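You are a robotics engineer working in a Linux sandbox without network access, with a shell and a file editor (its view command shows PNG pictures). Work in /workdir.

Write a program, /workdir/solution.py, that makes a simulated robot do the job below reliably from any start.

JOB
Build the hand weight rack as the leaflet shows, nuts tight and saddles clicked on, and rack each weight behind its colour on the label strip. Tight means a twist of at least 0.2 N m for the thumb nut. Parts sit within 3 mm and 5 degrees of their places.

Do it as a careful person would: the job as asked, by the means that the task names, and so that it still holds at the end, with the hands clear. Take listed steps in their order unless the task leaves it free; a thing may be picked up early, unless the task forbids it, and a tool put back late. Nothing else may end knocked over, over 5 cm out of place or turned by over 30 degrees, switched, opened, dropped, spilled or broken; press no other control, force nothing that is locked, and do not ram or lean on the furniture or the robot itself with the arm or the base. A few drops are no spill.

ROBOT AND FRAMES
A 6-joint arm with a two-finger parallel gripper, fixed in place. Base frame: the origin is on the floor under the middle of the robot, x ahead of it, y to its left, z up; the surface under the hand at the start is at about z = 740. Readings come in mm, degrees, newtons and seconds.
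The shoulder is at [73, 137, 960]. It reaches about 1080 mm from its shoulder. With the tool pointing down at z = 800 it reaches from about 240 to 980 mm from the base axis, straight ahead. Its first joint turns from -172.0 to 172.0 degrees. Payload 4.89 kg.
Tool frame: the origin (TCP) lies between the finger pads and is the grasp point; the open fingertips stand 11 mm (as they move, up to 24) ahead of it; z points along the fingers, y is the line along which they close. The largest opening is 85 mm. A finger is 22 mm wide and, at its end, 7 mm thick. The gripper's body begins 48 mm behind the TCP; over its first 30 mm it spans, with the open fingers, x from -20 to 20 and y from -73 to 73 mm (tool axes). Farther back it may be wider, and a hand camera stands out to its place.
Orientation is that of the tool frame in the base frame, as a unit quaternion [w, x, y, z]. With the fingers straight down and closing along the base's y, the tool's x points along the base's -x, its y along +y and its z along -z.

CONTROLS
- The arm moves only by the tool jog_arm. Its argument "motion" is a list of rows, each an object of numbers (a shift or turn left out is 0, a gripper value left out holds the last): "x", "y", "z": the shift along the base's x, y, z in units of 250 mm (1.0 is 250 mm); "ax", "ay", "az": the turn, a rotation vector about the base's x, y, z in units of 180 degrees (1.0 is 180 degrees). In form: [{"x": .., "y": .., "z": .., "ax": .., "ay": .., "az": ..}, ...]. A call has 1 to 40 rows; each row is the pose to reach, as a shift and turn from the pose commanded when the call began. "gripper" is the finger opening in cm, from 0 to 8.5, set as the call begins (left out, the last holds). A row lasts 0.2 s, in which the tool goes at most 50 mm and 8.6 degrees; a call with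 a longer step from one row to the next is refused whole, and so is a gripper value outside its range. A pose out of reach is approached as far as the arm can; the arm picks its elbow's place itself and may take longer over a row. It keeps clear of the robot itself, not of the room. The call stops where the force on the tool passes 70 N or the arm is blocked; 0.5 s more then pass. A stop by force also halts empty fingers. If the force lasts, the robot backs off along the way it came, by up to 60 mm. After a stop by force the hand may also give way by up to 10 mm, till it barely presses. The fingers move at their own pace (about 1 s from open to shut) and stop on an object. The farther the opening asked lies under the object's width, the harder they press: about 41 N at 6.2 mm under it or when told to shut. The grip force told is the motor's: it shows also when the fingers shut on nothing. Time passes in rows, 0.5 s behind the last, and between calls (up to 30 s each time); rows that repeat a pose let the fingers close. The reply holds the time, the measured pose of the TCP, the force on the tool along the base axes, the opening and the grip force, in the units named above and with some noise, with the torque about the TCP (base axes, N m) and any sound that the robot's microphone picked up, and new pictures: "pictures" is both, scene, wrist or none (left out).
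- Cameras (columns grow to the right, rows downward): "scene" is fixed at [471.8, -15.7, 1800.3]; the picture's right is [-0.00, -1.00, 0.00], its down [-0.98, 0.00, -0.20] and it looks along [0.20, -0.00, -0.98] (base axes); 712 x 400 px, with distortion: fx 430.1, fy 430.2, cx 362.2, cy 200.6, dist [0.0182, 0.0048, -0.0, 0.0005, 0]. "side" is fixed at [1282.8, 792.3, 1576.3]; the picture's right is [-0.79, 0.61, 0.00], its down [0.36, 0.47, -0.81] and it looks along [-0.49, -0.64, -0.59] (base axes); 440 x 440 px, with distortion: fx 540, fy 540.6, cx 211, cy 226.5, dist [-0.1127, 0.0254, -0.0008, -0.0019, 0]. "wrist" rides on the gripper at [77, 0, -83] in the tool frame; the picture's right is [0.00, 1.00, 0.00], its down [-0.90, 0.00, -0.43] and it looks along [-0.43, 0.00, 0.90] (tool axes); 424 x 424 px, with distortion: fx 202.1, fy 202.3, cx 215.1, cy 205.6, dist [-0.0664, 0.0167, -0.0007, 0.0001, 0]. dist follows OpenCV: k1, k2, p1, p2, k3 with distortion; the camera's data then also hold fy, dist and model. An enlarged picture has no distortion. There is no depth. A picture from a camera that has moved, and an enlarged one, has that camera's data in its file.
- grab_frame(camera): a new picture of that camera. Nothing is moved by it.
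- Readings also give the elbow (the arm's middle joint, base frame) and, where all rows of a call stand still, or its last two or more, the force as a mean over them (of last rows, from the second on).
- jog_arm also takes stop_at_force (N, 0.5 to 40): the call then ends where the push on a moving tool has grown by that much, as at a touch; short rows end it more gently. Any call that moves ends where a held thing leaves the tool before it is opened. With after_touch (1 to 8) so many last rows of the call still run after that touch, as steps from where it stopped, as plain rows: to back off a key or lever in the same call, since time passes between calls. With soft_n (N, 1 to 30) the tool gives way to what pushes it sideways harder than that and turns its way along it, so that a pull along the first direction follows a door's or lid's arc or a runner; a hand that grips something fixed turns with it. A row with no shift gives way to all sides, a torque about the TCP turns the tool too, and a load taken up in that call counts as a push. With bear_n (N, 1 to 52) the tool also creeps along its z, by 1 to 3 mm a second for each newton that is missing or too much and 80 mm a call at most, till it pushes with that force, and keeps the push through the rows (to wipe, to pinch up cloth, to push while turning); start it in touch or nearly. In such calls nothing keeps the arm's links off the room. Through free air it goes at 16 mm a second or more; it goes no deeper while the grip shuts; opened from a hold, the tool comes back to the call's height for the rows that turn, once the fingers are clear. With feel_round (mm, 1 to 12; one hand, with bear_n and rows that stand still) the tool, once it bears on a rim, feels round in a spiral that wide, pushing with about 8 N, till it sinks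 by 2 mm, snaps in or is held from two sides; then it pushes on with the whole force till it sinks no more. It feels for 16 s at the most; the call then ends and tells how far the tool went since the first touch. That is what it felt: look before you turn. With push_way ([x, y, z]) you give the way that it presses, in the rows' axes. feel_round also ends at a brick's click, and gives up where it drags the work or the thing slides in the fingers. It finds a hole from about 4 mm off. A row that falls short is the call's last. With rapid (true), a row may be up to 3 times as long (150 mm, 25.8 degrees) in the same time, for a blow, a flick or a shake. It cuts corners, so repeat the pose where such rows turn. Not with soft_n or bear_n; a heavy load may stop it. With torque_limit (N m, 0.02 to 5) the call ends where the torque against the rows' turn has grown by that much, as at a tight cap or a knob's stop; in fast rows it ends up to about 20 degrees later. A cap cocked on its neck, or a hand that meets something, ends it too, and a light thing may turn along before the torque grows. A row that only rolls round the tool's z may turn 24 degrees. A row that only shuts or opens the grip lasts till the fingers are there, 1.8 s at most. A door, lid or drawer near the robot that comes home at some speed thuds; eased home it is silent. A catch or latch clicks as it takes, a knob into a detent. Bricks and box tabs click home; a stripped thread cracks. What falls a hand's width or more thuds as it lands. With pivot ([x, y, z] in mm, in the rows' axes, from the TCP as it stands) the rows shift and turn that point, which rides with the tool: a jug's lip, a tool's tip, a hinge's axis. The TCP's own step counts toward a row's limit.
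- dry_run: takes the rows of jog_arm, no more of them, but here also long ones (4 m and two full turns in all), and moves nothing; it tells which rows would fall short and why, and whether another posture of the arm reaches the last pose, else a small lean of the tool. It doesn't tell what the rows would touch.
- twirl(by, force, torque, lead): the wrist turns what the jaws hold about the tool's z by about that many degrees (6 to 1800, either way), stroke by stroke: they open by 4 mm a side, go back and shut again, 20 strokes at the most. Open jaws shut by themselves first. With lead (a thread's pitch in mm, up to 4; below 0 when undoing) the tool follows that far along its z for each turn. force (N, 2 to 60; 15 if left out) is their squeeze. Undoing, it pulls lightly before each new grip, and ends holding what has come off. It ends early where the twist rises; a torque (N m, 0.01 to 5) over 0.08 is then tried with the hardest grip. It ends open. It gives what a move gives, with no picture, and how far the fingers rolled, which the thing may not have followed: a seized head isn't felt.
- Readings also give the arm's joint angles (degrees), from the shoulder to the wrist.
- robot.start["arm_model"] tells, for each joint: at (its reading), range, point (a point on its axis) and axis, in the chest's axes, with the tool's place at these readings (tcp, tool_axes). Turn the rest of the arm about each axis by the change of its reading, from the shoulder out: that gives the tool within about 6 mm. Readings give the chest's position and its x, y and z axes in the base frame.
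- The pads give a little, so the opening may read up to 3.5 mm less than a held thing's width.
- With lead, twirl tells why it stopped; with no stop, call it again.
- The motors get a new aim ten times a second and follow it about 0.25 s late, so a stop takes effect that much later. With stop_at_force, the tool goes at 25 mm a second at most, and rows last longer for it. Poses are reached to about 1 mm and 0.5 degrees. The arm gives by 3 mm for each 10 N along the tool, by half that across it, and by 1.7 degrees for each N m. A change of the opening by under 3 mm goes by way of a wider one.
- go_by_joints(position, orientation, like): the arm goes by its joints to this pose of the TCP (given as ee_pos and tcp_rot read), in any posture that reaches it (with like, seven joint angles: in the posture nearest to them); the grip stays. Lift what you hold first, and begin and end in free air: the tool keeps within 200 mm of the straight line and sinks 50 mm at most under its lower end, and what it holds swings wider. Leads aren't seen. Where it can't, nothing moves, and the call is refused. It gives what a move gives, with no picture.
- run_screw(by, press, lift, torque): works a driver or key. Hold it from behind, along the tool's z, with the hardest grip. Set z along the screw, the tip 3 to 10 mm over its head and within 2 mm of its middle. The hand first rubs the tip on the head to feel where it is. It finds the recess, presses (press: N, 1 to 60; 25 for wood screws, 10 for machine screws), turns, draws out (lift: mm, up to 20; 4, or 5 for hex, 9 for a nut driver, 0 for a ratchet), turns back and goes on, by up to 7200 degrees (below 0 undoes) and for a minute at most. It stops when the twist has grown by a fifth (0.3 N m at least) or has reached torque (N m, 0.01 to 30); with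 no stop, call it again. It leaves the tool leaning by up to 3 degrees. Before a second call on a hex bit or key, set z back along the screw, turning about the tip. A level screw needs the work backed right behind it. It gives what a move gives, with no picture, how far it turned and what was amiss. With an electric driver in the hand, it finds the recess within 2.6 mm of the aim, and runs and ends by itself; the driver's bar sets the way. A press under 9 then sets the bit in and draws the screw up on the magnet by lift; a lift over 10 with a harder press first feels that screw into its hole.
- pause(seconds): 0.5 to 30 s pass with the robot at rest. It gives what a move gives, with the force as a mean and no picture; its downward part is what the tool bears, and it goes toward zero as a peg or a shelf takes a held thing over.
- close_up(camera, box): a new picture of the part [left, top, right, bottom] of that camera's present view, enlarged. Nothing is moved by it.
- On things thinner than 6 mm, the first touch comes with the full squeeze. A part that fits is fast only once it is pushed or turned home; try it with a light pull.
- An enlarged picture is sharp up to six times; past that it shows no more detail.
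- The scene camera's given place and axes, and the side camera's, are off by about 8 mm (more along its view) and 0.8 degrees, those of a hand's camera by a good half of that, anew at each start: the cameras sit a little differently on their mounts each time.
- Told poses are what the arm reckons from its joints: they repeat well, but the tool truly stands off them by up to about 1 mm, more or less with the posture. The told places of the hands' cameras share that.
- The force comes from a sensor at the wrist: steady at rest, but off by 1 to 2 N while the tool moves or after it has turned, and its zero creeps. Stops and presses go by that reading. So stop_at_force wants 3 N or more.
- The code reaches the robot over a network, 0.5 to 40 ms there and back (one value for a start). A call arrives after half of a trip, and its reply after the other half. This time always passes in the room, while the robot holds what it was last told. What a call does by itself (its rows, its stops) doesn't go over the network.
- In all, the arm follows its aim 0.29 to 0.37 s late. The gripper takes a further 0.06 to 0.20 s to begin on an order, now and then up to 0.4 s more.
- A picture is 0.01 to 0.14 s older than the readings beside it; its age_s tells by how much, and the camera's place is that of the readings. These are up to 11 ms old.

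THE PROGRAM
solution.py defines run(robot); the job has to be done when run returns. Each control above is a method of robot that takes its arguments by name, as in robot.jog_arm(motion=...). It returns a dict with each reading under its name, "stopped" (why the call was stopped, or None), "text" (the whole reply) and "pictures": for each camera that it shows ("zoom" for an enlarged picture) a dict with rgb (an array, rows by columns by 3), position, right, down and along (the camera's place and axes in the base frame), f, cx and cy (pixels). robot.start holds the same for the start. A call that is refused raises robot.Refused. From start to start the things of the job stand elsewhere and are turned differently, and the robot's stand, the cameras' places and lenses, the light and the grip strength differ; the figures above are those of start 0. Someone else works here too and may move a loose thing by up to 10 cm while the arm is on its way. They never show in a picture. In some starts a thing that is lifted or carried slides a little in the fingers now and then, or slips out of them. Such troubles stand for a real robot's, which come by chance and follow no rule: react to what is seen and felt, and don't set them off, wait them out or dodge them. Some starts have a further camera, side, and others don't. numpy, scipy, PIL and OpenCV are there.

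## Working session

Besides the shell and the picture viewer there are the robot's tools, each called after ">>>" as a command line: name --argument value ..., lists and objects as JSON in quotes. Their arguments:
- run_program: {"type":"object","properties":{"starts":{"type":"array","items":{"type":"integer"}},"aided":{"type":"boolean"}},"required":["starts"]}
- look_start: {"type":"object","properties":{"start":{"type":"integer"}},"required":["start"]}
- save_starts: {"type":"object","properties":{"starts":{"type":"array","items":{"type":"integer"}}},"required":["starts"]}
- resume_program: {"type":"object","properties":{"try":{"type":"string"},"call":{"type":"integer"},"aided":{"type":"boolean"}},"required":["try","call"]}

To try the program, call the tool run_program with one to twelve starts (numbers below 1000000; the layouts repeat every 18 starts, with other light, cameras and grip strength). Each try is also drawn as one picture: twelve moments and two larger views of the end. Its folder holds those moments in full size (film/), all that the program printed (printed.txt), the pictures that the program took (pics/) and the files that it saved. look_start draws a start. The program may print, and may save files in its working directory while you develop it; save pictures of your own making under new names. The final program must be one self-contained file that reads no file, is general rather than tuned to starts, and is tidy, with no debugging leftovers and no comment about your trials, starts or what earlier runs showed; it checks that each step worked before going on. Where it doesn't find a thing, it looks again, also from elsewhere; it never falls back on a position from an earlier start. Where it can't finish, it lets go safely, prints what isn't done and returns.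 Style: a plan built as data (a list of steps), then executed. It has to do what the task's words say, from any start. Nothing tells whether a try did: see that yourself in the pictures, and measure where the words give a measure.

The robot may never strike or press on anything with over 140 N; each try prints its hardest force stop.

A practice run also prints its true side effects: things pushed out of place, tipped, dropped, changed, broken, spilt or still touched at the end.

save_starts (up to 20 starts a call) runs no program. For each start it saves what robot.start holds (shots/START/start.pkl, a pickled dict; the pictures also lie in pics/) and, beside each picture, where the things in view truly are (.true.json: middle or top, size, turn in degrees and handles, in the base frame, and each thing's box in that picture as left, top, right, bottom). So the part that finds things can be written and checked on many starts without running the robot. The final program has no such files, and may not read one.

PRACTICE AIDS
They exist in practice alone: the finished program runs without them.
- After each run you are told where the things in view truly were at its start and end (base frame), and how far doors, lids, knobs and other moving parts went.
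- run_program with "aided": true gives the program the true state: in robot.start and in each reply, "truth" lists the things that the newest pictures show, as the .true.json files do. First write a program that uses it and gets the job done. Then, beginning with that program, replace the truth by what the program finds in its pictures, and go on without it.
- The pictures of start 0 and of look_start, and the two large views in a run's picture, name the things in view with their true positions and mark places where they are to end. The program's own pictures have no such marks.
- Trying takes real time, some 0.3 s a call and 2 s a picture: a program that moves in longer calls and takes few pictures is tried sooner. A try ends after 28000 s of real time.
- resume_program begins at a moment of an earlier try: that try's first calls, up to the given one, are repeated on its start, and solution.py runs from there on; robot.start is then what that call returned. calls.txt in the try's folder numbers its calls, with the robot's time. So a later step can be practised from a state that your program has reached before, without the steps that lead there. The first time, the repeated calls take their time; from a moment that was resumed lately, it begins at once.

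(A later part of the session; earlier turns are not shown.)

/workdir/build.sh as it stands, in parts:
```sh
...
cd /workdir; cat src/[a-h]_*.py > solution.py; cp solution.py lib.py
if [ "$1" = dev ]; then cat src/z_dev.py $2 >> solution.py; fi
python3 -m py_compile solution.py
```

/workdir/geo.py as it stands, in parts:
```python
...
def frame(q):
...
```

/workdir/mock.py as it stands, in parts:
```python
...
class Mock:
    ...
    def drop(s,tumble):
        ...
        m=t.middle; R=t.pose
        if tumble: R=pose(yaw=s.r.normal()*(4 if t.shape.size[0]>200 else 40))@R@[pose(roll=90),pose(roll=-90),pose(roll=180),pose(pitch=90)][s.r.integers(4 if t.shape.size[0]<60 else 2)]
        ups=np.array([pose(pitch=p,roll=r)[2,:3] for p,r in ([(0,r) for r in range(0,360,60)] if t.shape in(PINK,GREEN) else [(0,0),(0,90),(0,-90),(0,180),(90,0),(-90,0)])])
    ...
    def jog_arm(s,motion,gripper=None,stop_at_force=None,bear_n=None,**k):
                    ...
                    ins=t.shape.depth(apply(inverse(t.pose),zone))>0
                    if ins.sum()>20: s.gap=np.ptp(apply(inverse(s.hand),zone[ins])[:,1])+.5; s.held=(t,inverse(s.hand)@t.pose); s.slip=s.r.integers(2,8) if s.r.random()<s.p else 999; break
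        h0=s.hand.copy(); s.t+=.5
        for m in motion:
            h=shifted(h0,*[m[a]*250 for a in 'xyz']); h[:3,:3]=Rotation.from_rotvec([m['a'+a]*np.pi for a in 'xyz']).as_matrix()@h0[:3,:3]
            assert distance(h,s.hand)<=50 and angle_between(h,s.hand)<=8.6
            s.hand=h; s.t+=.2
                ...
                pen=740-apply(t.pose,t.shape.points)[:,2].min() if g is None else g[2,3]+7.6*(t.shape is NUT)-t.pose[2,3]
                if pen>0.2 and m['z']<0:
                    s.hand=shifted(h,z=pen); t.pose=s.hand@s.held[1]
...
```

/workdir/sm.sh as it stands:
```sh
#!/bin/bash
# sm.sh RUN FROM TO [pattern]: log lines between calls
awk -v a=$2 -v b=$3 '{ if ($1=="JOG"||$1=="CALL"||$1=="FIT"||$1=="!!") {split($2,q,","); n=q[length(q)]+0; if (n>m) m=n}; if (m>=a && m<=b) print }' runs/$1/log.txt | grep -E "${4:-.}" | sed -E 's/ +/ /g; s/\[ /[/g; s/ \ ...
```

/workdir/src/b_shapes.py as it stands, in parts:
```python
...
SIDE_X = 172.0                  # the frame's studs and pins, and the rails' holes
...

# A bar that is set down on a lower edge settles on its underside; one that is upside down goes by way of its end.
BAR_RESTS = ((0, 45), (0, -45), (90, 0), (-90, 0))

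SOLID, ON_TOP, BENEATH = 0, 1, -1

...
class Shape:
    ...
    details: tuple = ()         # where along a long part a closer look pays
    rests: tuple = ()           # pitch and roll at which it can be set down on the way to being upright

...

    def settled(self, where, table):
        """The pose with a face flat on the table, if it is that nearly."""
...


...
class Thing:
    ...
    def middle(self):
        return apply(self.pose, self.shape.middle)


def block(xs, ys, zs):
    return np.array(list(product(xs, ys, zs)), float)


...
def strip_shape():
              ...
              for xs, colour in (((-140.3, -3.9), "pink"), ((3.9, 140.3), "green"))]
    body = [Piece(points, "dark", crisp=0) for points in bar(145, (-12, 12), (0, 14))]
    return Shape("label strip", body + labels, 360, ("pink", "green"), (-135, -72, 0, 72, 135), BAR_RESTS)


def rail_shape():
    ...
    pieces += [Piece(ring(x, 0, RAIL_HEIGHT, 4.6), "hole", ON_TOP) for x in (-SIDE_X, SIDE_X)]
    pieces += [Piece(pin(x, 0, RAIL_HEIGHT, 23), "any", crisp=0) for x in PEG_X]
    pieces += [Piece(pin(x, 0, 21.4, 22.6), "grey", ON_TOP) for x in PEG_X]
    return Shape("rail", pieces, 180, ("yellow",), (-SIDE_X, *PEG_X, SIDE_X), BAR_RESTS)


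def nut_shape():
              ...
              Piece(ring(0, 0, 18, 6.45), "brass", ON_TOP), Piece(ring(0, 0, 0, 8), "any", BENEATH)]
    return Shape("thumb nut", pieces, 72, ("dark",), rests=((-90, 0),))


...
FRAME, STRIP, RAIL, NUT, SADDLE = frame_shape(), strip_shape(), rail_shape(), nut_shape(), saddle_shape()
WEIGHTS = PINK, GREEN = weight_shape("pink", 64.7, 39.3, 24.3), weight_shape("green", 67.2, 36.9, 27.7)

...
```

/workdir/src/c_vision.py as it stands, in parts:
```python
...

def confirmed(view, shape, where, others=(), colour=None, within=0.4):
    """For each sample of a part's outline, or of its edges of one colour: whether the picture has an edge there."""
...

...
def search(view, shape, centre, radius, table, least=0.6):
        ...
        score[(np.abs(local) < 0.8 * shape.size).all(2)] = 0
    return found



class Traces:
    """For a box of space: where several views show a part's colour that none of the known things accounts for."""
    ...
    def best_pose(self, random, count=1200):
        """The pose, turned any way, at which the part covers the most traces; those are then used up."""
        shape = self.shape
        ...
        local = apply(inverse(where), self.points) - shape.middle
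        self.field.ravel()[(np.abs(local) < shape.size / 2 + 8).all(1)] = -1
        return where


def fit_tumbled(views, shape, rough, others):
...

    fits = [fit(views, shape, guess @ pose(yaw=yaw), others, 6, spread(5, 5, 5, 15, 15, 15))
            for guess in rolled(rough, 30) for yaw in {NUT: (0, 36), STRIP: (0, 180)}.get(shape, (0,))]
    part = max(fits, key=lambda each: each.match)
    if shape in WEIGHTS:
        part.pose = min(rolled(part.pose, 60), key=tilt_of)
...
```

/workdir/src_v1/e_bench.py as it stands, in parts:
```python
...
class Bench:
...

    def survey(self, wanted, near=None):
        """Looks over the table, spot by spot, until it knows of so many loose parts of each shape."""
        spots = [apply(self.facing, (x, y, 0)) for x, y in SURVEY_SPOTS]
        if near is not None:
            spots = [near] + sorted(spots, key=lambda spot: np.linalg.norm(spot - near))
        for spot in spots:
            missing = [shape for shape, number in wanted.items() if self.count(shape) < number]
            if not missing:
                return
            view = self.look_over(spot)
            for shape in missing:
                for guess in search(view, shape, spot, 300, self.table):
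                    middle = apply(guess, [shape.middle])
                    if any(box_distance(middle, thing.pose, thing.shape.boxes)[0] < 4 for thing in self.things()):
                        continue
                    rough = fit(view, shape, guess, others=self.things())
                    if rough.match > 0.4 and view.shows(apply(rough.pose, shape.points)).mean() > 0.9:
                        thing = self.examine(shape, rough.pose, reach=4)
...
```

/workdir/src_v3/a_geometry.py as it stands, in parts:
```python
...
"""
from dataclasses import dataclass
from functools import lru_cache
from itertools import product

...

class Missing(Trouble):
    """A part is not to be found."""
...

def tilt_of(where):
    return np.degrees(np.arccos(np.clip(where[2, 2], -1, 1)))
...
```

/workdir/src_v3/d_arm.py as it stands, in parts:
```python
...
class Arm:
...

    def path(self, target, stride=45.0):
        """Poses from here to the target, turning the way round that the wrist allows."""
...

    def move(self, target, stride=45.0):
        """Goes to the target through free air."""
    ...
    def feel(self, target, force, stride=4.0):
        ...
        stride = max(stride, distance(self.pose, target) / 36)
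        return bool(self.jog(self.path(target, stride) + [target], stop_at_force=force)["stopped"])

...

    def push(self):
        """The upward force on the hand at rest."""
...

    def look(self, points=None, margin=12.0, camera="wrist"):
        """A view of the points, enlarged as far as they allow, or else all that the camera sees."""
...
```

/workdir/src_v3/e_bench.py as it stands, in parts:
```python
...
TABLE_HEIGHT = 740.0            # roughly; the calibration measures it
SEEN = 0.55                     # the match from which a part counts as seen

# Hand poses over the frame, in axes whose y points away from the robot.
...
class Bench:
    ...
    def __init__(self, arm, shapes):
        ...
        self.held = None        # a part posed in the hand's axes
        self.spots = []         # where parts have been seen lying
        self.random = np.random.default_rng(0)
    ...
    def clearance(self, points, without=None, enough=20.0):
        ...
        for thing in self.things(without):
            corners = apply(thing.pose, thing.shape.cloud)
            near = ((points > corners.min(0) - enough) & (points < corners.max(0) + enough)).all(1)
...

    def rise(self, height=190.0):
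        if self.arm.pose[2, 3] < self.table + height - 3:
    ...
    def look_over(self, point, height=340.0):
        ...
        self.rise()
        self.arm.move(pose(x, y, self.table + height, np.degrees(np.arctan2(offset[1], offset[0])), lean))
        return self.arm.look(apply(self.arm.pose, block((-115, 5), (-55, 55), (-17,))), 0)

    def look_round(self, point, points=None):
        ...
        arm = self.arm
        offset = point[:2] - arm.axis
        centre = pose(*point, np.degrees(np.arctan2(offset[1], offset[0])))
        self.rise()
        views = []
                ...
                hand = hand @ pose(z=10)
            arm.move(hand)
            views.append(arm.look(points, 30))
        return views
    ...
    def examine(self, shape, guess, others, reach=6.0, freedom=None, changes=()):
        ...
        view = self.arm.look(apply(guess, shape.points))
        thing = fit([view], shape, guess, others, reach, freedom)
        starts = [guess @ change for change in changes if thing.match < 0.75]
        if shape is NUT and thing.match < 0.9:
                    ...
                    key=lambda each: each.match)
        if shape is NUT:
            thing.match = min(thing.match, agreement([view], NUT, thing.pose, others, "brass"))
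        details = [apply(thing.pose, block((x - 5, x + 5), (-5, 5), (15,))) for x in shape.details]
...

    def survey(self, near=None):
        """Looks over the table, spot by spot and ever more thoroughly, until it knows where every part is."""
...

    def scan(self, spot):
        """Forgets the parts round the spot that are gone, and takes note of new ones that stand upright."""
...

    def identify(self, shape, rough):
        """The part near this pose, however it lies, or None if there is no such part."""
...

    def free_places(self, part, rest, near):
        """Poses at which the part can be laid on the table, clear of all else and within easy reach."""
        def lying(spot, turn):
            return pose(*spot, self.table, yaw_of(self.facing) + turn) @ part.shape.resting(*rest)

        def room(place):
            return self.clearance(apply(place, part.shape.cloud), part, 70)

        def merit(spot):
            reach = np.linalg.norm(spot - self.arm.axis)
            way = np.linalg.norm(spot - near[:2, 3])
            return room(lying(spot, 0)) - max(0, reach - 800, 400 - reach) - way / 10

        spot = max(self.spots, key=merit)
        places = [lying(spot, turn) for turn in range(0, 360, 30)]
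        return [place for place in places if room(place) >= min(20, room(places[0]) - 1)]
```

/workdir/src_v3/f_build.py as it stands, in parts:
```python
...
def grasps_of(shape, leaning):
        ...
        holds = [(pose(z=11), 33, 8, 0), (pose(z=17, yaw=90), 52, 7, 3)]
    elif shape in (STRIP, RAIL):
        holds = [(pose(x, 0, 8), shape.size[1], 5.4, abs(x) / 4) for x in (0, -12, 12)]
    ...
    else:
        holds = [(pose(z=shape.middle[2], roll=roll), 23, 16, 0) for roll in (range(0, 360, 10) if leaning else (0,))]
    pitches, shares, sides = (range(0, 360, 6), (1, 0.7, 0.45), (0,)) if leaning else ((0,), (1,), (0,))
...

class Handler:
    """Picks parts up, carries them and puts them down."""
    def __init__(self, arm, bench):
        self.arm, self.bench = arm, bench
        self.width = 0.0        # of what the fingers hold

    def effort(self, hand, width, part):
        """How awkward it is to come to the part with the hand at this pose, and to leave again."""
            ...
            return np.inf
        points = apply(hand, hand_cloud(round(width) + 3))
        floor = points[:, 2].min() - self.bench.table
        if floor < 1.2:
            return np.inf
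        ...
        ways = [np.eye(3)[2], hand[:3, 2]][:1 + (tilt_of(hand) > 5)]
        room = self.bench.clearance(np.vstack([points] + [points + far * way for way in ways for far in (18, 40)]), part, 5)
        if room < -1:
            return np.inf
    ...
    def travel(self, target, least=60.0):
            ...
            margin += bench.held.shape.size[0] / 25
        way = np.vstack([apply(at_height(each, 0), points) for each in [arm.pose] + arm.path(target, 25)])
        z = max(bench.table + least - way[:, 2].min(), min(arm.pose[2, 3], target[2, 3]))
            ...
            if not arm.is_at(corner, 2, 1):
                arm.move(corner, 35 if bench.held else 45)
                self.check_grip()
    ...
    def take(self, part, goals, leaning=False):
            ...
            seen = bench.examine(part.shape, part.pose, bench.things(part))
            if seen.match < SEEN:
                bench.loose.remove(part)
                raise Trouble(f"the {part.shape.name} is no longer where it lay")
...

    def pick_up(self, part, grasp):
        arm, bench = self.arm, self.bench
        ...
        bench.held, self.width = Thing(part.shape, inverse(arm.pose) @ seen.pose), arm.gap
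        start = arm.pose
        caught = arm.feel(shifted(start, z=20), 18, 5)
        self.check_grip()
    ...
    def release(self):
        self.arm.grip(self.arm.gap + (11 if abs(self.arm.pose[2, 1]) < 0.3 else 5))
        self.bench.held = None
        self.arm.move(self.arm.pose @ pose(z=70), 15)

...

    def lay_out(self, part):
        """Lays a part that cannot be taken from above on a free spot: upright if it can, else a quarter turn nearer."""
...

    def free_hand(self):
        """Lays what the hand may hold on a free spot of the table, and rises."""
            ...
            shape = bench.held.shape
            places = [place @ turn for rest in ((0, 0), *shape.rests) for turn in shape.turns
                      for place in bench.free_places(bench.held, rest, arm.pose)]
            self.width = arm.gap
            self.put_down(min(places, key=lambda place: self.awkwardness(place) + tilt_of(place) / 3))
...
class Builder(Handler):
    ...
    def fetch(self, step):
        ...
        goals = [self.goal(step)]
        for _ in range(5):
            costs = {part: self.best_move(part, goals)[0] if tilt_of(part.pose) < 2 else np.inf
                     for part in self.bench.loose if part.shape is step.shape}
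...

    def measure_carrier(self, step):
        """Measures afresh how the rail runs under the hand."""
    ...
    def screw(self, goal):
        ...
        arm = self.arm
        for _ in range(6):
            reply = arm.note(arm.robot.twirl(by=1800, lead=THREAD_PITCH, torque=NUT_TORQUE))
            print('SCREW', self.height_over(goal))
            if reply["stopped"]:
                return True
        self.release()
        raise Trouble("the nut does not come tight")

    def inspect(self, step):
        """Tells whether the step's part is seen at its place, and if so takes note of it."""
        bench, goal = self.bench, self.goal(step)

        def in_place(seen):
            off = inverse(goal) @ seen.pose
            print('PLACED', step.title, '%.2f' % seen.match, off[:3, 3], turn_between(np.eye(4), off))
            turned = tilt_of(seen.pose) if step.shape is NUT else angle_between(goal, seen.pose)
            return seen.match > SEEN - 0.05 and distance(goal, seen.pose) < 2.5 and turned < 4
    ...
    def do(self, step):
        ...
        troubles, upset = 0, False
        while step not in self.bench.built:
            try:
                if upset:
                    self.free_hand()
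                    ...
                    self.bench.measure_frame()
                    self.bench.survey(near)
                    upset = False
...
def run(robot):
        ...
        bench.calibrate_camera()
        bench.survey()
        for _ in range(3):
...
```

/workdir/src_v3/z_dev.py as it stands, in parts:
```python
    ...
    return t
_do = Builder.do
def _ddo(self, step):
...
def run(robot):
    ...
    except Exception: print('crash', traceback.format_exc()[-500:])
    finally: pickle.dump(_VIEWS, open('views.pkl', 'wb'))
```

```bash
cd /workdir; export OMP_NUM_THREADS=1; cat > ed.py <<'E'
def edit(p,*pairs):
    p='/workdir/src/'+p; s=open(p).read()
    for a,b in zip(pairs[::2],pairs[1::2]):
        if isinstance(a,tuple):
            assert s.count(a[0])==1,(s.count(a[0]),a[0]); i=s.index(a[0]); j=s.index(a[1],i) if a[1] else len(s); s=s[:i]+b+s[j:]
        else:
            assert s.count(a)==1,(s.count(a),a); s=s.replace(a,b)
    open(p,'w').write(s)
E
python3 - <<'E'
from ed import edit
edit('a_geometry.py','from dataclasses','from contextlib import suppress\nfrom dataclasses',
'''class Missing(Trouble):''','''class OutOfReach(Trouble):
    """The arm cannot get to a pose."""


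class Missing(Trouble):''',
'''def tilt_of(where):''','''def bearing_of(vector):
    return np.degrees(np.arctan2(vector[1], vector[0]))


def tilt_of(where):''')
edit('b_shapes.py',
('# A bar that is set down','SOLID, ON'),'''BAR_SLIDES = tuple(pose(x) for x in range(-35, 36, 7) if x)
BAR_RESTS = ((0, 45), (0, -45), (0, 180))       # from a lower edge a bar settles on its underside

''',
'''    rests: tuple = ()  ''','''    lookalikes: tuple = ()      # changes of its pose that leave most of its outline in place
    rests: tuple = ()  ''',
'''    body = [Piece(points, "dark", crisp=0) for points in bar(145, (-12, 12), (0, 14))]
    return Shape("label strip", body + labels, 360, ("pink", "green"), (-135, -72, 0, 72, 135), BAR_RESTS)''',
'''    body = [Piece(points, "dark", crisp=0) for points in bar(145, (-12, 12), (0, 14))]
    body += [Piece(ring(x, 0, 0, 4.6), "hole", BENEATH) for x in (-72, 72)]
    return Shape("label strip", body + labels, 360, ("pink", "green"), (-135, -72, 0, 72, 135), BAR_SLIDES, BAR_RESTS)''',
'''    pieces += [Piece(pin(x, 0, RAIL_HEIGHT, 23)''','''    pieces += [Piece(ring(x, 0, 0, 4.6), "hole", BENEATH) for x in (-SIDE_X, SIDE_X)]
    pieces += [Piece(pin(x, 0, RAIL_HEIGHT, 23)''',
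'SIDE_X), BAR_RESTS)','SIDE_X), BAR_SLIDES, BAR_RESTS)',
'("dark",), rests=((-90, 0),))','("dark",), lookalikes=(pose(yaw=-24), pose(yaw=24)), rests=((-90, 0),))',
'WEIGHTS = PINK','BARS = STRIP, RAIL\nWEIGHTS = PINK',
'''        return apply(self.pose, self.shape.middle)
''','''        return apply(self.pose, self.shape.middle)

    @property
    def cloud(self):
        return apply(self.pose, self.shape.cloud)
''')
edit('c_vision.py',
'''def confirmed(''','''def best_fit(views, shape, guess, others, reach, freedom=None, changes=()):
    """As fit, but where the match is not full it also tries changes of the guess, and poses that look alike."""
    def best(first, starts):
        fits = [first] + [fit(views, shape, guess, others, reach, freedom, start) for start in starts]
        return max(fits, key=lambda each: each.match + 0.02 * (each is first))

    part = fit(views, shape, guess, others, reach, freedom)
    part = best(part, [guess @ change for change in changes if part.match < 0.75])
    return best(part, [part.pose @ change for change in shape.lookalikes if part.match < 0.95])


def confirmed(''',
'''    return found



class''','''    return found


class''',
'''        """The pose, turned any way, at which the part covers the most traces; those are then used up."""''',
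'''        """The pose, turned any way, at which the part covers the most traces, if any; those are then used up."""''',
'''        self.field.ravel()[(np.abs(local) < shape.size / 2 + 8).all(1)] = -1
        return where
''','''        self.field.ravel()[(np.abs(local) < shape.size / 2 + 8).all(1)] = -1
        return where if scores[0] > 0.25 * np.abs(weights).sum() else None
''',
('    fits = [fit(views, shape, guess @ pose(yaw=yaw)','    if shape in WEIGHTS'),'''    freedom = spread(5, 5, 5, 15, 15, 15)
    fits = [fit(views, shape, guess @ pose(yaw=yaw), others, 6, freedom)
            for guess in rolled(rough, 30) for yaw in {NUT: (0, 36), STRIP: (0, 180)}.get(shape, (0,))]
    fits = [best_fit(views, shape, each.pose, others, 4, freedom)
            for each in sorted(fits, key=lambda each: -each.match)[:4]]
    part = max(fits, key=lambda each: each.match)
''')
edit('d_arm.py',
('    def path(self, target','    def jog'),'''    def path(self, start, target, stride=45.0):
        """Poses on the way to the target, turning the way round that the wrist allows."""
        yaws = [self.plane(each)[0] + self.roll(each) for each in (start, target)]
        leans = [pose(yaw=-yaw) @ each for yaw, each in zip(yaws, (start, target))]
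        lean = np.radians(turn_between(*leans))
        count = int(1 + max(distance(start, target) / stride, (abs(yaws[1] - yaws[0]) + angle_between(*leans)) / 8))
        poses = []
        for share in np.arange(1, count + 1) / count:
            step = pose(yaw=yaws[0] + share * (yaws[1] - yaws[0])) @ twist(np.r_[0, 0, 0, share * lean]) @ leans[0]
            step[:3, 3] = start[:3, 3] + share * (target[:3, 3] - start[:3, 3])
            poses.append(step)
        return poses

''',
('    def move(self','    def settle'),'''    def follow(self, poses):
        """Goes along the poses through free air."""
        if self.jog(poses)["stopped"]:
            raise Trouble(f"a move was stopped ({self.reading['stopped']})")

    def move(self, target, stride=45.0):
        target = self.reachable(target)
        for _ in range(4):
            self.follow((self.path(self.pose, target, stride) + [target])[:26])
            if self.is_at(target, 3, 2):
                return
        raise OutOfReach("the arm fell short of its aim")

''',
'self.jog(self.path(target, stride) + [target], stop','self.jog(self.path(self.pose, target, stride) + [target], stop',
('    def push(self)','    def look('),'')
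edit('e_bench.py',
'''SEEN = 0.55                     # the match from which a part counts as seen
''','''SEEN, PLAINLY_SEEN = 0.55, 0.72         # matches
''',
'# where parts have been seen lying','# parts as they have been seen lying on the table',
'corners = apply(thing.pose, thing.shape.cloud)','corners = thing.cloud',
'''    def rise(self''','''    def overhang(self, points):
        """How far points lie outside the stretch of table on which things have been seen."""
        corners = [apply(thing.pose, thing.shape.points)[:, :2] for thing in self.spots + [Thing(FRAME, self.frame)]]
        sides = ConvexHull(np.vstack(corners)).equations
        return (points[..., :2] @ sides[:, :2].T + sides[:, 2]).max(-1).clip(0)

    def rise(self''',
'''        self.arm.move(pose(x, y, self.table + height, np.degrees(np.arctan2(offset[1], offset[0])), lean))
''','''        with suppress(OutOfReach):
            self.arm.move(pose(x, y, self.table + height, bearing_of(offset), lean))
''',
'''        offset = point[:2] - arm.axis
        centre = pose(*point, np.degrees(np.arctan2(offset[1], offset[0])))
''','''        centre = pose(*point, bearing_of(point[:2] - arm.axis))
''',
'''            arm.move(hand)
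''','''            with suppress(OutOfReach):
                arm.move(hand)
''',
('        thing = fit([view], shape, guess, others, reach, freedom)\n','        if shape is NUT:\n            thing.match'),
'        thing = best_fit([view], shape, guess, others, reach, freedom, changes)\n',
('    def survey(self','    def scan'),'''    def survey(self, wanted, near=None):
        """Looks over the table, spot by spot and ever more thoroughly, until no part of the wanted shapes is missing."""
        spots = [apply(self.facing, (x, y, 0)) for x, y in SURVEY_SPOTS]
        looks = list(product((self.scan, self.hunt), spots))[:-4]
        if near is not None:
            looks.sort(key=lambda look: np.linalg.norm(look[1] - near) + 150 * (look[0] == self.hunt))
            looks = [(self.scan, near), (self.hunt, near)] + looks
        for look, spot in looks:
            look(np.r_[spot[:2], self.table], wanted)
            if not set(wanted) & set(self.missing()):
                return

''',
('    def scan(self','    def identify'),'''    def add(self, part):
        self.loose.append(part)
        self.spots.append(Thing(part.shape, part.pose))

    def scan(self, spot, wanted):
        """Forgets the parts round the spot that are gone, and takes note of new ones that stand upright."""
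        view = self.look_over(spot)

        def in_sight(part):
            return view.shows(part.cloud, self.things(part)).mean()

        for part in list(self.loose):
            if in_sight(part) > 0.9 and fit([view], part.shape, part.pose, self.things(part), 3).match < 0.5:
                self.loose.remove(part)
        for shape in self.missing():
            for guess in search(view, shape, spot, 300, self.table):
                middle = apply(guess, [shape.middle])
                if any(box_distance(middle, thing.pose, thing.shape.boxes)[0] < 4 for thing in self.things()):
                    continue
                rough = fit([view], shape, guess, self.things())
                if rough.match > 0.4 and in_sight(rough) > 0.75:
                    part = self.examine(shape, rough.pose, self.things(), 4)
                    if part.match > PLAINLY_SEEN:
                        self.add(part)

    def hunt(self, spot, wanted):
        """Looks round the spot for parts that have fallen over or on to other things."""
        views = self.look_round(spot)
        for shape in [shape for shape in self.missing() if shape in wanted]:
            traces = Traces(views, shape, self.things(), spot - [260, 260, 0], spot + [260, 260, 150])
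            roughs = [rough for rough in (traces.best_pose(self.random) for _ in range(6)) if rough is not None]
            for rough in sorted(roughs, key=lambda rough: self.overhang(rough[:3, 3]) > 40)[:3]:
                part = self.identify(shape, rough)
                if part:
                    self.add(part)
                    break

''',
('    def free_places',None),'''    def free_places(self, part, rest, near):
        """The best poses at which the part can be laid on the table, clear of all else and within easy reach."""
        def merit(place, overhang):
            reach = np.linalg.norm(place[:2, 3] - self.arm.axis)
            room = self.clearance(apply(place, part.shape.cloud), part, 40)
            return room - 2 * overhang - max(0, reach - 780, 380 - reach) / 4 - level_distance(place, near) / 15

        spots = [spot for spot in self.spots if (spot.shape in BARS) == (part.shape in BARS)]
        turns = (-4, 0, 4) if part.shape in BARS else (0, 45, 90, 135)
        places = [pose(*spot.middle[:2], self.table, bearing_of(spot.pose[:3, 0])) @ pose(0, y, 0, turn)
                  for spot, y, turn in product(spots, (-20, -10, 0, 10, 20), turns)]
        places = [place for place in places if not self.over_frame(place[:3, 3])]
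        overhangs = self.overhang(np.array([apply(place, part.shape.points) for place in places])).max(1)
        best = np.argsort([-merit(*each) for each in zip(places, overhangs)])[:4]
        return [places[k] @ pose(yaw=yaw) @ part.shape.resting(*rest) for k in best for yaw in (0, 180)]

    def over_frame(self, point):
        return (np.abs(apply(inverse(self.frame), point)) < FRAME.size / 2)[:2].all()

''')
edit('e_bench.py','    def scan(self, spot, wanted):','    def scan(self, spot):',
('    def survey(self','    def add'),'''    def survey(self, wanted, near=None):
        """Looks over the table, spot by spot and ever more thoroughly, until none of the wanted parts is missing."""
        spots = [apply(self.facing, (x, y, 0)) for x, y in SURVEY_SPOTS]
        looks = list(product((False, True), spots))[:-4]
        if near is not None:
            near = np.r_[near[:2], self.table]
            looks.sort(key=lambda look: 150 * look[0] + np.linalg.norm(look[1] - near))
            looks = [(False, near), (True, near)] + looks
        for thorough, spot in looks:
            if thorough:
                self.hunt(spot, wanted)
            else:
                self.scan(spot)
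            if not set(wanted) & set(self.missing()):
                return

''')
edit('f_build.py',
'elif shape in (STRIP, RAIL):','elif shape in BARS:',
'roll=roll), 23, 16','roll=roll), 24, 16',
'''        self.width = 0.0        # of what the fingers hold
''','''        self.width = 0.0        # of what the fingers hold
        self.play = 14          # how much wider than a part there has to be room for them to open
''',
'''        points = apply(hand, hand_cloud(round(width) + 3))
        floor = points[:, 2].min() - self.bench.table
''','''        floor = apply(hand, hand_cloud(round(width) + 3))[:, 2].min() - self.bench.table
''',
'''        room = self.bench.clearance(np.vstack([points] + [points + far * way for way in ways for far in (18, 40)]), part, 5)
''','''        points = apply(hand, hand_cloud(round(width) + self.play if width else 0))
        points = np.vstack([points] + [points + far * way for way in ways for far in (18, 40)])
        room = self.bench.clearance(points, part, 5)
''',
'arm.path(target, 25)','arm.path(arm.pose, target, 25)',
'35 if bench.held else 45','28 if bench.held else 45',
'            if seen.match < SEEN:\n                bench.loose.remove','            if seen.match < (PLAINLY_SEEN if part.shape in BARS and not leaning else SEEN - 0.1 * leaning):\n                bench.loose.remove',
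('    def pick_up(self','        start = arm.pose\n'),'''    def clasp(self, part, grasp):
        """Shuts the fingers on the part."""
        arm, bench = self.arm, self.bench
        arm.grip(SHUT)
        bench.loose.remove(part)
        if abs(arm.gap - grasp.width) > 3.5:
            arm.grip(max(arm.gap, grasp.width) + 6)
            raise Trouble(f"the {part.shape.name} was not grasped as meant")
        bench.held, self.width = Thing(part.shape, inverse(grasp.hand)), arm.gap

    def pick_up(self, part, grasp):
        arm, bench = self.arm, self.bench
        self.clasp(part, grasp)
        seen = bench.examine(part.shape, part.pose, bench.things(), 4)
        if seen.match < SEEN - 0.2:
            self.release()
            raise Trouble(f"the {part.shape.name} is not seen in the fingers")
        bench.held.pose = inverse(arm.pose) @ seen.pose
''',
('    def lay_out(self','    def free_hand'),'''    def rearrange(self, part):
        """Makes one move toward having the part upright and clear of other things."""
        if not (self.lay_out(part, [(0, 0)]) or self.turn_over(part) or self.lay_out(part, part.shape.rests)
                or self.drag(part)):
            self.bench.loose.remove(part)
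            raise Trouble(f"the fingers cannot get at the {part.shape.name}")

    def lay_out(self, part, rests):
        """Lays the part on a free spot in the first of these ways that can be done; tells whether one can."""
        for rest in rests:
            places = self.bench.free_places(part, rest, part.pose)
            if self.best_move(part, places, leaning=True)[1]:
                print('LAYOUT', part.shape.name, rest)
                place = self.take(part, places, leaning=True)
                self.put_down(place)
                self.bench.survey([part.shape], place[:3, 3])
                return True
        return False

    def swing(self, shape, lying, grasp):
        """A bar's poses while it is raised by the grasped end, until it stands on the other."""
        along = np.sign(grasp.hand[0, 3]) * lying[:3, 0]
        foot = lying[:3, 3] - along * shape.size[0] / 2
        axis = np.cross(along, (0, 0, 1)) / np.hypot(*along[:2])
        poses = [twist(np.r_[foot, angle * axis]) @ shifted(lying, *-foot)
                 for angle in np.linspace(0, np.arccos(along[2]), 31)]
        return [shifted(each, z=self.bench.table - apply(each, shape.points)[:, 2].min()) for each in poses]

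    def turn_over(self, part):
        """Stands a bar that is upside down on its end, takes it from the other side and lays it down, if it can."""
        arm, bench, shape = self.arm, self.bench, part.shape
        if shape not in BARS or tilt_of(part.pose) < 120 or part.middle[2] > bench.table + 20:
            return False
        upright = pose(*part.middle[:2], bench.table, bearing_of(part.pose[:3, 0]))

        def cost(grasps):
            first, second = [[each @ grasp.hand for each in self.swing(shape, lying, grasp)[::30]]
                             for lying, grasp in zip((part.pose, upright), grasps)]
            if max(arm.stretch(hand) for hand in arm.path(first[1], second[1])) > FULL_STRETCH - 40:
                return np.inf
            return sum(self.effort(hand, shape.size[1], part) for hand in first + second)

        first, second = min(end_grasps(shape), key=cost)
        if cost((first, second)) == np.inf:
            return False
        print('TURNOVER', shape.name, first.hand[:3, 3], tilt_of(second.hand))
        rising, sinking = self.swing(shape, part.pose, first), self.swing(shape, upright, second)[::-1]
        self.travel(part.pose @ first.hand @ pose(z=95))
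        self.reach_round(part, first)
        self.clasp(part, first)
        arm.follow([self.hand_for(each, 2) for each in rising + rising[-1:]])
        self.lower(rising[-1])
        self.release()
        bench.loose.append(Thing(shape, rising[-1]))
        self.reach_round(bench.loose[-1], second)
        self.clasp(bench.loose[-1], second)
        arm.move(self.hand_for(rising[-1], 5))
        arm.move(self.hand_for(sinking[0], 5))
        arm.follow([self.hand_for(each, 2) for each in sinking[:-1]])
        arm.feel(self.hand_for(upright), 8, 2)
        self.release()
        bench.survey([shape], upright[:3, 3])
        return True

    def drag(self, part):
        """Draws the part clear of its neighbours with the shut fingertips on top of it, if that gains room."""
        arm, bench = self.arm, self.bench
        points = part.cloud
        top = points[np.linalg.norm(points[:, :2] - part.middle[:2], axis=1) < 14, 2].max()
        hands = [pose(*part.middle[:2], top, yaw, lean) @ pose(-11 * np.sign(lean), 0, fingertip(SHUT))
                 for yaw in bearing_of(part.pose[:3, 0]) + np.arange(0, 360, 30) for lean in (0, 20, 40, 55)]
        hand = min(hands, key=lambda each: self.effort(each, SHUT, part))
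        moved = np.vstack([points, apply(hand, hand_cloud(SHUT))])
        sky = np.vstack([points + (0, 0, z) for z in (0, 20, 40)])

        def merit(way):
            return (bench.clearance(sky + way, part, 45) - 2 * bench.overhang(points + way).max()
                    - np.linalg.norm(way) / 8)

        ways, tightest = [np.zeros(3)], min(bench.clearance(moved, part), 0) - 1
        for yaw in bearing_of(part.pose[:3, 0]) + np.arange(0, 360, 15):
            line = [pose(yaw=yaw)[:3, 0] * far for far in range(6, 150, 6)]
            ways += takewhile(lambda way: bench.clearance(moved + way, part, 5) > tightest, line)
        way = max(ways, key=merit)
        if self.effort(hand, SHUT, part) == np.inf or not way.any():
            return False
        print('DRAG', part.shape.name, way, tilt_of(hand), merit(way), merit(0 * way))
        arm.grip(SHUT)
        self.travel(hand @ pose(z=50))
        bench.loose.remove(part)
        if not arm.feel(shifted(hand, z=5), 6, 5):
            arm.feel(shifted(hand, z=-6), 6, 2)
        shares = np.r_[0, 0, 0, 0, np.linspace(0, 1, int(np.linalg.norm(way) / 5) + 2), 1]
        arm.jog([shifted(arm.pose, *share * way) for share in shares], bear_n=14, push_way=[0, 0, -1])
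        arm.move(shifted(arm.pose, z=6))
        arm.move(arm.pose @ pose(z=70))
        bench.survey([part.shape], part.middle + way)
        return True

''',
'''        bench.held = None
        if arm.pose[2, 3] < bench''','''        elif bench.held:
            bench.held = None
            arm.grip(self.width)
        if arm.pose[2, 3] < bench''',
'''class Handler:''','''def end_grasps(shape):
    """Pairs of grasps that lean out over an end of a bar: one from its underside and the like from its top."""
    thickness, width = shape.boxes[0, 1, 2], shape.size[1]
    hands = [pose(yaw=yaw) @ pose(shape.size[0] / 2 - 24, 0, 2.5 + 11 * np.sin(np.radians(lean)), pitch=lean)
             @ pose(z=fingertip(width)) for yaw in (0, 180) for lean in (30, 40, 50, 58)]
    return [(Grasp(pose(z=thickness, roll=180) @ hand, width, 0), Grasp(hand, width, 0)) for hand in hands]


class Handler:''',
('        for _ in range(5):\n            costs','    def measure_carrier'),'''        for _ in range(6):
            costs = {part: self.best_move(part, goals)[0] if tilt_of(part.pose) < 2 else np.inf
                     for part in self.bench.loose if part.shape is step.shape}
            if not costs:
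                raise Missing(f"no {step.shape.name} is to be seen")
            part = min(costs, key=lambda each: (not self.astray(each), costs[each], self.arm.stretch(each.pose)))
            if costs[part] < np.inf:
                return self.take(part, goals)
            self.rearrange(part)
        raise Trouble(f"the {step.shape.name} does not lie so that it can be fitted")

    def astray(self, part):
        """Whether the part has fallen over, on to something or into the frame."""
        return tilt_of(part.pose) > 2 or part.pose[2, 3] > self.bench.table + 3 or self.bench.over_frame(part.middle)

''',
'self.bench.survey(near)','self.bench.survey([step.shape], near)',
'''        while step not in self.bench.built:
            try:''','''        while step not in self.bench.built:
            self.play = 22 if troubles % 3 == 2 else 14
            try:''',
'bench.survey()','bench.survey(bench.shapes)')
edit('a_geometry.py','import product','import product, takewhile')
edit('z_dev.py','_do = Builder.do','''_STATES = {}
def _save(self):
    b = self.bench; L = lambda p: np.asarray(p, float).round(6).tolist(); T = lambda t: (t.shape.name, L(t.pose))
    _STATES[_N[0]] = dict(corr=L(self.arm.correction), frame=L(b.frame), leaflet=L(b.leaflet.pose), built={self.plan.index(s): L(t.pose) for s, t in b.built.items()}, loose=[T(t) for t in b.loose], spots=[T(t) for t in b.spots], held=b.held and T(b.held))
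def _saving(name):
    f = getattr(Builder, name)
    def g(self, *a, **k):
        _save(self); return f(self, *a, **k)
    setattr(Builder, name, g)
for _name in ('free_hand', 'attempt', 'rearrange', 'mount'): _saving(_name)
_do = Builder.do''',"finally: pickle.dump(_VIEWS, open('views.pkl', 'wb'))","finally: pickle.dump(_VIEWS, open('views.pkl', 'wb')); pickle.dump(_STATES, open('states.pkl', 'wb'))")
E
./build.sh dev; cat t6.py; cat t10.py
```

```text
import json,pickle,time,sys,types
from lib import *
np.set_printoptions(precision=1, suppress=True, linewidth=200)
def mock(s):
    st=pickle.load(open(f'shots/{s}/start.pkl','rb'))
    arm=Arm(types.SimpleNamespace(start=st)); plan=make_plan(); b=Bench(arm,[p.shape for p in plan]); B=Builder(arm,b,plan)
    for t in json.load(open(f'shots/{s}/pics/000_scene.true.json'))['things']:
        n=t['name']; P=pose(*t['centre'][:2],740,t['yaw'])
        if 'frame' in n: b.frame=P; continue
        sh=STRIP if 'strip' in n else RAIL if 'rail' in n else NUT if 'nut' in n else SADDLE if 'saddle' in n else (PINK if t['centre'][2]<762.5 else GREEN) if 'vinyl' in n else None
        if 'vinyl' in n: P=P@pose(yaw=90)
        if sh: b.loose.append(Thing(sh,P)); b.spots.append(P[:2,3])
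    b.look_round=lambda p:[]; b.find_leaflet([View(st['pictures']['scene'])])
    return B
if __name__=='__main__':
  for s in range(18):
    B=mock(s); b=B.bench; out=[]
    for step in B.plan:
        goals=[B.goal(step)]
        costs={p:B.best_move(p,goals) for p in b.loose if p.shape is step.shape}
        if costs:
            p=min(costs,key=lambda p:(costs[p][0],B.arm.stretch(p.pose))); c=costs[p][0]
            if c==np.inf:
                t0=time.time(); pl=b.free_places(p,p.shape.resting(0,0)); c2,g,goal=B.best_move(p,pl,True)
                out.append('[%s r%.0f lean %s %.0fs]'%(p.shape.name[:5],np.linalg.norm(p.pose[:2,3]-B.arm.axis),'NONE' if g is None else '%.1f t%.0f'%(c2,tilt_of(p.pose@g.hand)),time.time()-t0))
            else: out.append('%.0f'%c)
            if c>7.5 and p.shape not in (PINK,GREEN):
                out.append('{%s at %s:'%(p.shape.name,apply(inverse(b.facing),p.middle)[:2]))
                for g in grasps_of(p.shape,False)[:4]:
                    h=p.pose@g.hand; pts=apply(h,hand_cloud(g.width+3))
                    w=min((box_distance(pts,t.pose,t.shape.boxes).min(),t.shape.name[:5]) for t in b.things(p))
                    out.append('r%.0f %.0f%s g%.0f'%(B.arm.roll(h),*w,min(B.effort(goals[0]@t@g.hand,g.width,p) for t in p.shape.turns)))
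            b.loose.remove(p)
        b.built[step]=Thing(step.shape,inverse(b.frame)@goals[0])
    print(s,'L%.1f'%b.leaflet.match,*out)
from t6 import *
B=mock(12); b=B.bench
for st in B.plan[:3]: b.built[st]=Thing(st.shape,st.place)
b.loose=[p for p in b.loose if p.shape not in (RAIL,STRIP)]
for sh,rests in ((SADDLE,[(90,0),(0,90),(0,180)]),(NUT,[(-90,0),(0,180)]),(RAIL,[(0,90),(0,141),(0,180),(90,0)]),(STRIP,[(0,90),(0,180),(90,0)]),(GREEN,[(90,0),(0,120)])):
  for r in rests:
    out=[]
    for yaw in ((0,180) if sh in(RAIL,STRIP) else (10,100,190,280)):
        p=Thing(sh,b.facing@pose(0,-190,0,yaw)@sh.resting(*r)); t0=time.time()
        for rest in ((0,0),*sh.rests):
            c,g,goal=B.best_move(p,b.free_places(p,rest,p.pose),True)
            if g: break
        out.append('NONE' if not g else '%s c%.0f w%.0f tip%s t%.0f/%.0f %.0fs'%(rest,c,g.width,apply(g.hand,(0,0,-fingertip(g.width))).round(),tilt_of(p.pose@g.hand),tilt_of(goal@g.hand),time.time()-t0))
    print(sh.name,r,' | '.join(out))
```

```bash
cd /workdir; export OMP_NUM_THREADS=1; python3 - <<'E'
from ed import edit
edit('e_bench.py','def free_places(self, part, rest, near):','def free_places(self, part, near):',
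'if (spot.shape in BARS) == (part.shape in BARS)]','if spot.shape in BARS or part.shape not in BARS]',
'pose(yaw=yaw) @ part.shape.resting(*rest) for k','pose(yaw=yaw) for k')
edit('f_build.py','''        for rest in rests:
            places = self.bench.free_places(part, rest, part.pose)
''','''        spots = self.bench.free_places(part, part.pose)
        for rest in rests:
            places = [spot @ part.shape.resting(*rest) for spot in spots]
''',
('            places = [place @ turn for rest','            self.width = arm.gap'),'''            places = [spot @ shape.resting(*rest) @ turn for spot in bench.free_places(bench.held, arm.pose)
                      for rest in ((0, 0), *shape.rests) for turn in shape.turns]
''')
E
./build.sh dev; sed -i 's/b.spots.append(P\[:2,3\])/b.spots.append(Thing(sh,P))/; s/b.free_places(p,p.shape.resting(0,0))/b.free_places(p,p.pose)/' t6.py; sed -i 's/b.free_places(p,rest,p.pose)/[q@sh.resting(*rest) for q in b.free_places(p,p.pose)]/' t10.py; (python3 t6.py > /tmp/t6.txt 2>&1 &) ; python3 t10.py; cat /tmp/t6.txt
```

```text
saddle (90, 0) (0, 0) c8 w33 tip[5. 0. 7.] t60/30 6s | (0, 0) c9 w33 tip[ 4.  0. 10.] t48/42 4s | (0, 0) c9 w33 tip[5. 0. 7.] t60/30 5s | (0, 0) c9 w33 tip[ 4. -0. 10.] t48/42 5s
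saddle (0, 90) (0, 0) c8 w52 tip[-0. -3. 10.] t48/42 5s | (0, 0) c9 w52 tip[-0. -4. 11.] t60/30 6s | (0, 0) c8 w52 tip[-0. -7. 14.] t42/48 3s | (0, 0) c9 w52 tip[-0. -4. 11.] t60/30 6s
saddle (0, 180) (90, 0) c6 w33 tip[-7.  0. 15.] t60/30 13s | (90, 0) c5 w33 tip[ 5. -0. 17.] t42/48 11s | (90, 0) c6 w33 tip[ 7.  0. 15.] t60/30 12s | (90, 0) c5 w33 tip[-5.  0. 17.] t42/48 11s
thumb nut (-90, 0) (0, 0) c11 w26 tip[-1.  0.  8.] t60/30 7s | (0, 0) c11 w26 tip[-2.  0. 10.] t48/42 4s | (0, 0) c11 w26 tip[-1.  0.  8.] t60/30 6s | (0, 0) c11 w26 tip[-2.  0. 10.] t42/48 3s
thumb nut (0, 180) (-90, 0) c11 w26 tip[-1.  2.  8.] t42/48 21s | (-90, 0) c11 w26 tip[-2.  0.  8.] t42/48 22s | (-90, 0) c11 w26 tip[-0.  1. 10.] t30/60 21s | (-90, 0) c11 w26 tip[-1.  0. 10.] t30/60 21s
rail (0, 90) (0, 45) c5 w16 tip[2. 4. 8.] t0/45 11s | (0, 45) c4 w16 tip[2. 4. 8.] t0/45 10s
rail (0, 141) (0, 45) c7 w16 tip[-1.  5.  8.] t51/45 5s | NONE
rail (0, 180) (0, 180) c2 w25 tip[-2.  0. 13.] t0/0 49s | (0, 180) c2 w25 tip[ 2. -0. 13.] t0/0 49s
rail (90, 0) (0, 0) c11 w25 tip[ 2. -0.  8.] t60/30 8s | (0, 0) c11 w25 tip[2. 0. 8.] t60/30 8s
label strip (0, 90) (0, 45) c5 w14 tip[2. 4. 7.] t0/45 10s | (0, 45) c4 w14 tip[2. 4. 7.] t0/45 8s
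label strip (0, 180) (0, 180) c4 w24 tip[-2.  0. 12.] t0/0 14s | (0, 180) c4 w24 tip[ 2. -0. 12.] t0/0 13s
label strip (90, 0) (0, 0) c11 w24 tip[ 2. -0.  8.] t60/30 8s | (0, 0) c11 w24 tip[2. 0. 8.] t60/30 8s
green weight (90, 0) (0, 0) c6 w24 tip[ 8.  0. 10.] t60/30 16s | (0, 0) c5 w24 tip[ 8.  0. 10.] t60/30 16s | (0, 0) c6 w24 tip[ 8.  0. 10.] t60/30 15s | (0, 0) c5 w24 tip[ 8. -0. 10.] t60/30 15s
green weight (0, 120) NONE | NONE | NONE | NONE
0 L0.7 1 1 5 1 2 1 1 2 2 2 2 1 1 1 [green r977 lean 5.2 t21 2s]
1 L0.8 1 1 5 1 1 1 1 2 2 2 2 1 1 1 [green r988 lean 2.9 t24 3s]
2 L0.8 1 1 1 1 1 1 2 2 2 3 2 1 [pink  r924 lean 2.5 t12 3s] 4 [green r1002 lean 5.7 t31 2s]
3 L1.0 3 1 1 1 1 2 2 2 2 2 2 1 1 1 [green r959 lean 4.8 t20 3s]
4 L0.8 2 2 2 1 2 2 2 1 2 2 2 1 1 1 1
5 L1.0 2 2 5 1 2 1 2 2 2 2 2 1 1 1 [green r917 lean 2.3 t10 3s]
6 L0.8 2 2 2 1 1 2 2 2 2 2 2 1 1 1 1
7 L0.7 1 1 2 1 1 2 2 2 2 2 2 7 [pink  r928 lean 2.5 t12 2s] 1 [green r1023 lean 7.8 t32 2s]
8 L0.8 2 2 2 1 3 1 2 2 2 2 2 1 2 1 [green r1021 lean 7.6 t32 1s]
9 L0.8 1 1 5 1 1 1 1 2 2 2 2 1 1 1 [green r964 lean 3.2 t24 2s]
10 L1.0 1 1 5 1 1 1 1 2 2 2 5 4 [pink  r917 lean 1.6 t6 2s] 1 [green r972 lean 3.9 t21 2s]
11 L1.0 1 1 2 1 1 2 2 2 2 2 2 1 1 1 3
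12 L1.0 2 2 6 1 2 1 1 1 1 2 2 1 8 1 1
13 L0.7 3 1 1 1 1 1 2 2 2 2 4 1 4 1 [green r985 lean 4.9 t30 2s]
14 L1.0 1 1 2 1 2 1 1 1 2 2 2 1 [pink  r850 lean 10.1 t6 2s] 1 [green r939 lean 2.2 t16 3s]
15 L0.8 2 2 2 1 1 1 1 1 2 2 4 1 2 1 4
16 L1.0 2 2 2 1 2 1 1 1 1 2 2 1 1 1 1
17 L1.0 2 2 2 2 2 2 2 2 1 2 2 1 6 1 1
```

```bash
cd /workdir; export OMP_NUM_THREADS=1; python3 - <<'E'
s=open('mock.py').read()
s=s.replace("4 if t.shape.size[0]<60 else 2","4 if t.shape.size[0]<60 else 3")
s=s.replace("        h0=s.hand.copy(); s.t+=.5\n","""        h0=s.hand.copy(); s.t+=.5
        if 'push_way' in k:
            t=min(s.things[1:-1],key=lambda t:np.linalg.norm(t.middle-apply(h0,(0,0,-24)))); t.pose=shifted(t.pose,motion[-1]['x']*250,motion[-1]['y']*250); print('  mock: dragged',t.shape.name)
""")
s=s.replace("s.slip=s.r.integers(2,8) if s.r.random()<s.p else 999; break","s.slip=s.r.integers(2,6) if s.r.random()<s.p and not hasattr(t,'fell') else 999; t.fell=1; break")
s=s.replace("if pen>0.2 and m['z']<0:","if pen>0.2 and m['z']<0 and (stop_at_force or bear_n):")
open('mock.py','w').write(s)
E
(timeout 550 python3 mock.py 2 1 1 > /tmp/m2.txt 2>&1 &); timeout 550 python3 mock.py 7 1 5 > /tmp/m7.txt 2>&1; sleep 1; for k in 2 7; do uniq /tmp/m$k.txt | cut -c1-150 | head -40; grep -hE "^(TURNOVER|DRAG)" runs/mock$k/log.txt; done
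```

```text
  mock: dropped label strip [577. -28. 747.] [ 0.  0. -1.]
92 label strip: a move was stopped (the held thing left the tool)
  mock: set label strip [ 483. -129.  885.] [-1.  0.  0.]
  mock: set label strip [577. -28. 747.] [-0. -0.  1.]
  mock: dropped rail [ 777. -177.  776.] [ 0.  0. -1.]
210 front rail: a move was stopped (the held thing left the tool)
  mock: set rail [ 679. -132.  752.] [-0.  0. -1.]
  mock: set rail [ 546. -248.  928.] [-1. -0.  0.]
  mock: set rail [ 679. -132.  752.] [ 0. -0.  1.]
  mock: dropped rail [617. -81. 752.] [ 0. -1.  0.]
339 front rail: a move was stopped (the held thing left the tool)
  mock: set rail [577. -28. 752.] [0. 0. 1.]
  mock: dropped thumb nut [760.  86. 752.] [-0.81 -0.59 -0.  ]
483 nut on the front rail: a move was stopped (the held thing left the tool)
  mock: set thumb nut [752.  80. 749.] [0. 0. 1.]
  mock: dropped thumb nut [ 718. -369.  834.] [ 0.31 -0.95 -0.  ]
572 nut on the back rail: a move was stopped (the held thing left the tool)
  mock: set thumb nut [ 718. -369.  834.] [ 0.31 -0.95  0.  ]
611 nut on the back rail: the thumb nut is not seen in the fingers
  mock: set thumb nut [ 718. -369.  834.] [ 0.31 -0.95 -0.  ]
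649 nut on the back rail: the thumb nut is not seen in the fingers
  mock: set thumb nut [ 718. -369.  834.] [ 0.31 -0.95 -0.  ]
687 nut on the back rail: the thumb nut is not seen in the fingers
  mock: set thumb nut [ 718. -369.  834.] [ 0.31 -0.95 -0.  ]
725 nut on the back rail: the thumb nut is not seen in the fingers
  mock: set thumb nut [ 718. -369.  834.] [ 0.31 -0.95 -0.  ]
763 nut on the back rail: the thumb nut is not seen in the fingers
  mock: set thumb nut [ 718. -369.  834.] [ 0.31 -0.95 -0.  ]
801 nut on the back rail: the thumb nut is not seen in the fingers
  mock: set thumb nut [ 718. -369.  834.] [ 0.31 -0.95 -0.  ]
839 nut on the back rail: the thumb nut is not seen in the fingers
839 Stopping: gave up on the nut on the back rail
840 Not done: nut on the back rail, saddle 1 on the front rail, saddle 2 on the front rail, saddle 3 on the front 
t 909.3000000000427
TURNOVER label strip [-136.48   -0.    -14.02] 39.99999999999999
TURNOVER rail [176.01  -0.   -12.8 ] 29.999999999999993
TURNOVER label strip [136.48  -0.   -14.02] 39.99999999999999
DRAG rail [  0.62 -11.98   0.  ] 8.537736462515939e-07 -0.6052208721879424 -5.3726979936058115
DRAG rail [-0.62 11.98  0.  ] 0.0 -0.5943190529453659 -5.372278924894999
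DRAG rail [5.99 0.31 0.  ] 8.537736462515939e-07 0.08702257787498979 -3.547789229790965
```

```bash
cd /workdir; export OMP_NUM_THREADS=1; grep -E "^(!!|IDENT|LAYOUT|DRAG|STEP)" runs/mock7/log.txt | sed 's/  */ /g' | cut -c1-130; W=140 ./sm.sh mock2 595 611 "FIT.*(examine|best)|IDENT" | tail -8;  python3 dv.py mock2 $(grep -E "^FIT 6(0|1). " runs/mock2/log.txt | awk '{print $2}' | uniq | head -2 | tr '\n' ',' | sed 's/,$//') 1.2 2
```

```text
STEP label strip call 70 t 32.3 frame [ 781.99 -267.99 740.13] -134.00 cpu 33 wall 30 loose 17
!! 95 label strip: a move was stopped (the held thing left the tool)
IDENT label strip [114, 116, 118, 120] 0.99 [ 730.97 -218.66 775.88] up [-0. -0.02 -1. ]
LAYOUT label strip (0, 180)
IDENT label strip [157, 159, 161, 163] 0.99 [573.51 -94.13 747.13] up [ 0. 0. -1.]
STEP front rail call 231 t 218.8 frame [ 782. -268.05 740.14] -134.00 cpu 140 wall 138 loose 16
!! 255 front rail: a move was stopped (the held thing left the tool)
IDENT rail [274, 276, 278, 280] 0.91 [ 756.62 -243.8 752.63] up [-0. -1. 0.]
!! 280 front rail: the fingers cannot get at the rail
IDENT rail [297, 299, 301, 303] 0.82 [ 756.97 -232.98 752.63] up [ 0. -1. 0.]
DRAG rail [ 0.62 -11.98 0. ] 8.537736462515939e-07 -0.6052208721879424 -5.3726979936058115
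IDENT rail [324, 326, 328, 330] 0.91 [ 757.25 -255.68 752.63] up [ 0. 1. -0.]
DRAG rail [-0.62 11.98 0. ] 0.0 -0.5943190529453659 -5.372278924894999
IDENT rail [351, 353, 355, 357] 0.92 [ 756.68 -243.79 752.63] up [-0. -1. -0.]
!! 357 front rail: the fingers cannot get at the rail
IDENT rail [373, 375, 377, 379] 0.92 [ 756.69 -243.77 752.63] up [-0. 1. 0.]
!! 379 front rail: the fingers cannot get at the rail
IDENT rail [396, 398, 400, 402] 0.93 [ 756.68 -243.84 752.63] up [0. 1. 0.]
!! 402 front rail: the fingers cannot get at the rail
IDENT rail [418, 420, 422, 424] 0.85 [ 751.38 -239.16 752.63] up [ 0. -1. 0.]
!! 424 front rail: the fingers cannot get at the rail
IDENT rail [441, 443, 445, 447] 0.83 [ 769.43 -219.04 752.63] up [ 0. -1. 0.]
DRAG rail [5.99 0.31 0. ] 8.537736462515939e-07 0.08702257787498979 -3.547789229790965
IDENT rail [469, 471, 473, 475] 0.81 [ 757.2 -238.93 752.63] up [-0. 1. 0.]
FIT 591,593,595,597 best_fit best thumb nut 0.83 [-1.75 -0.5 -0.89] [-1.9 7.45 -5.98]
FIT 591,593,595,597 best_fit best thumb nut 0.83 [-1.75 -0.5 -0.89] [-1.9 7.45 -5.99]
FIT 591,593,595,597 fit_tumbled best_fit thumb nut 0.54 [-0.42 -0.24 -0.32] [-0.94 2.11 1.99]
FIT 591,593,595,597 best_fit best thumb nut 0.54 [-0.24 -0.13 -0.19] [-0.27 1.1 1.7]
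FIT 591,593,595,597 best_fit best thumb nut 0.83 [0.35 1.22 -0.4] [-6.82 5.64 24.03]
IDENT thumb nut [591, 593, 595, 597] 0.83 [718.35 -369.39 834.06] up [-0.81 -0.59 -0.]
FIT 601 examine best_fit thumb nut 0.97 [-0.02 0.03 -0.03] [-0.03 -0.02 -0.]
FIT 609 examine best_fit thumb nut 0.98 [0.02 -0.03 -0.01] [-0.01 -0.01 -0.]
```

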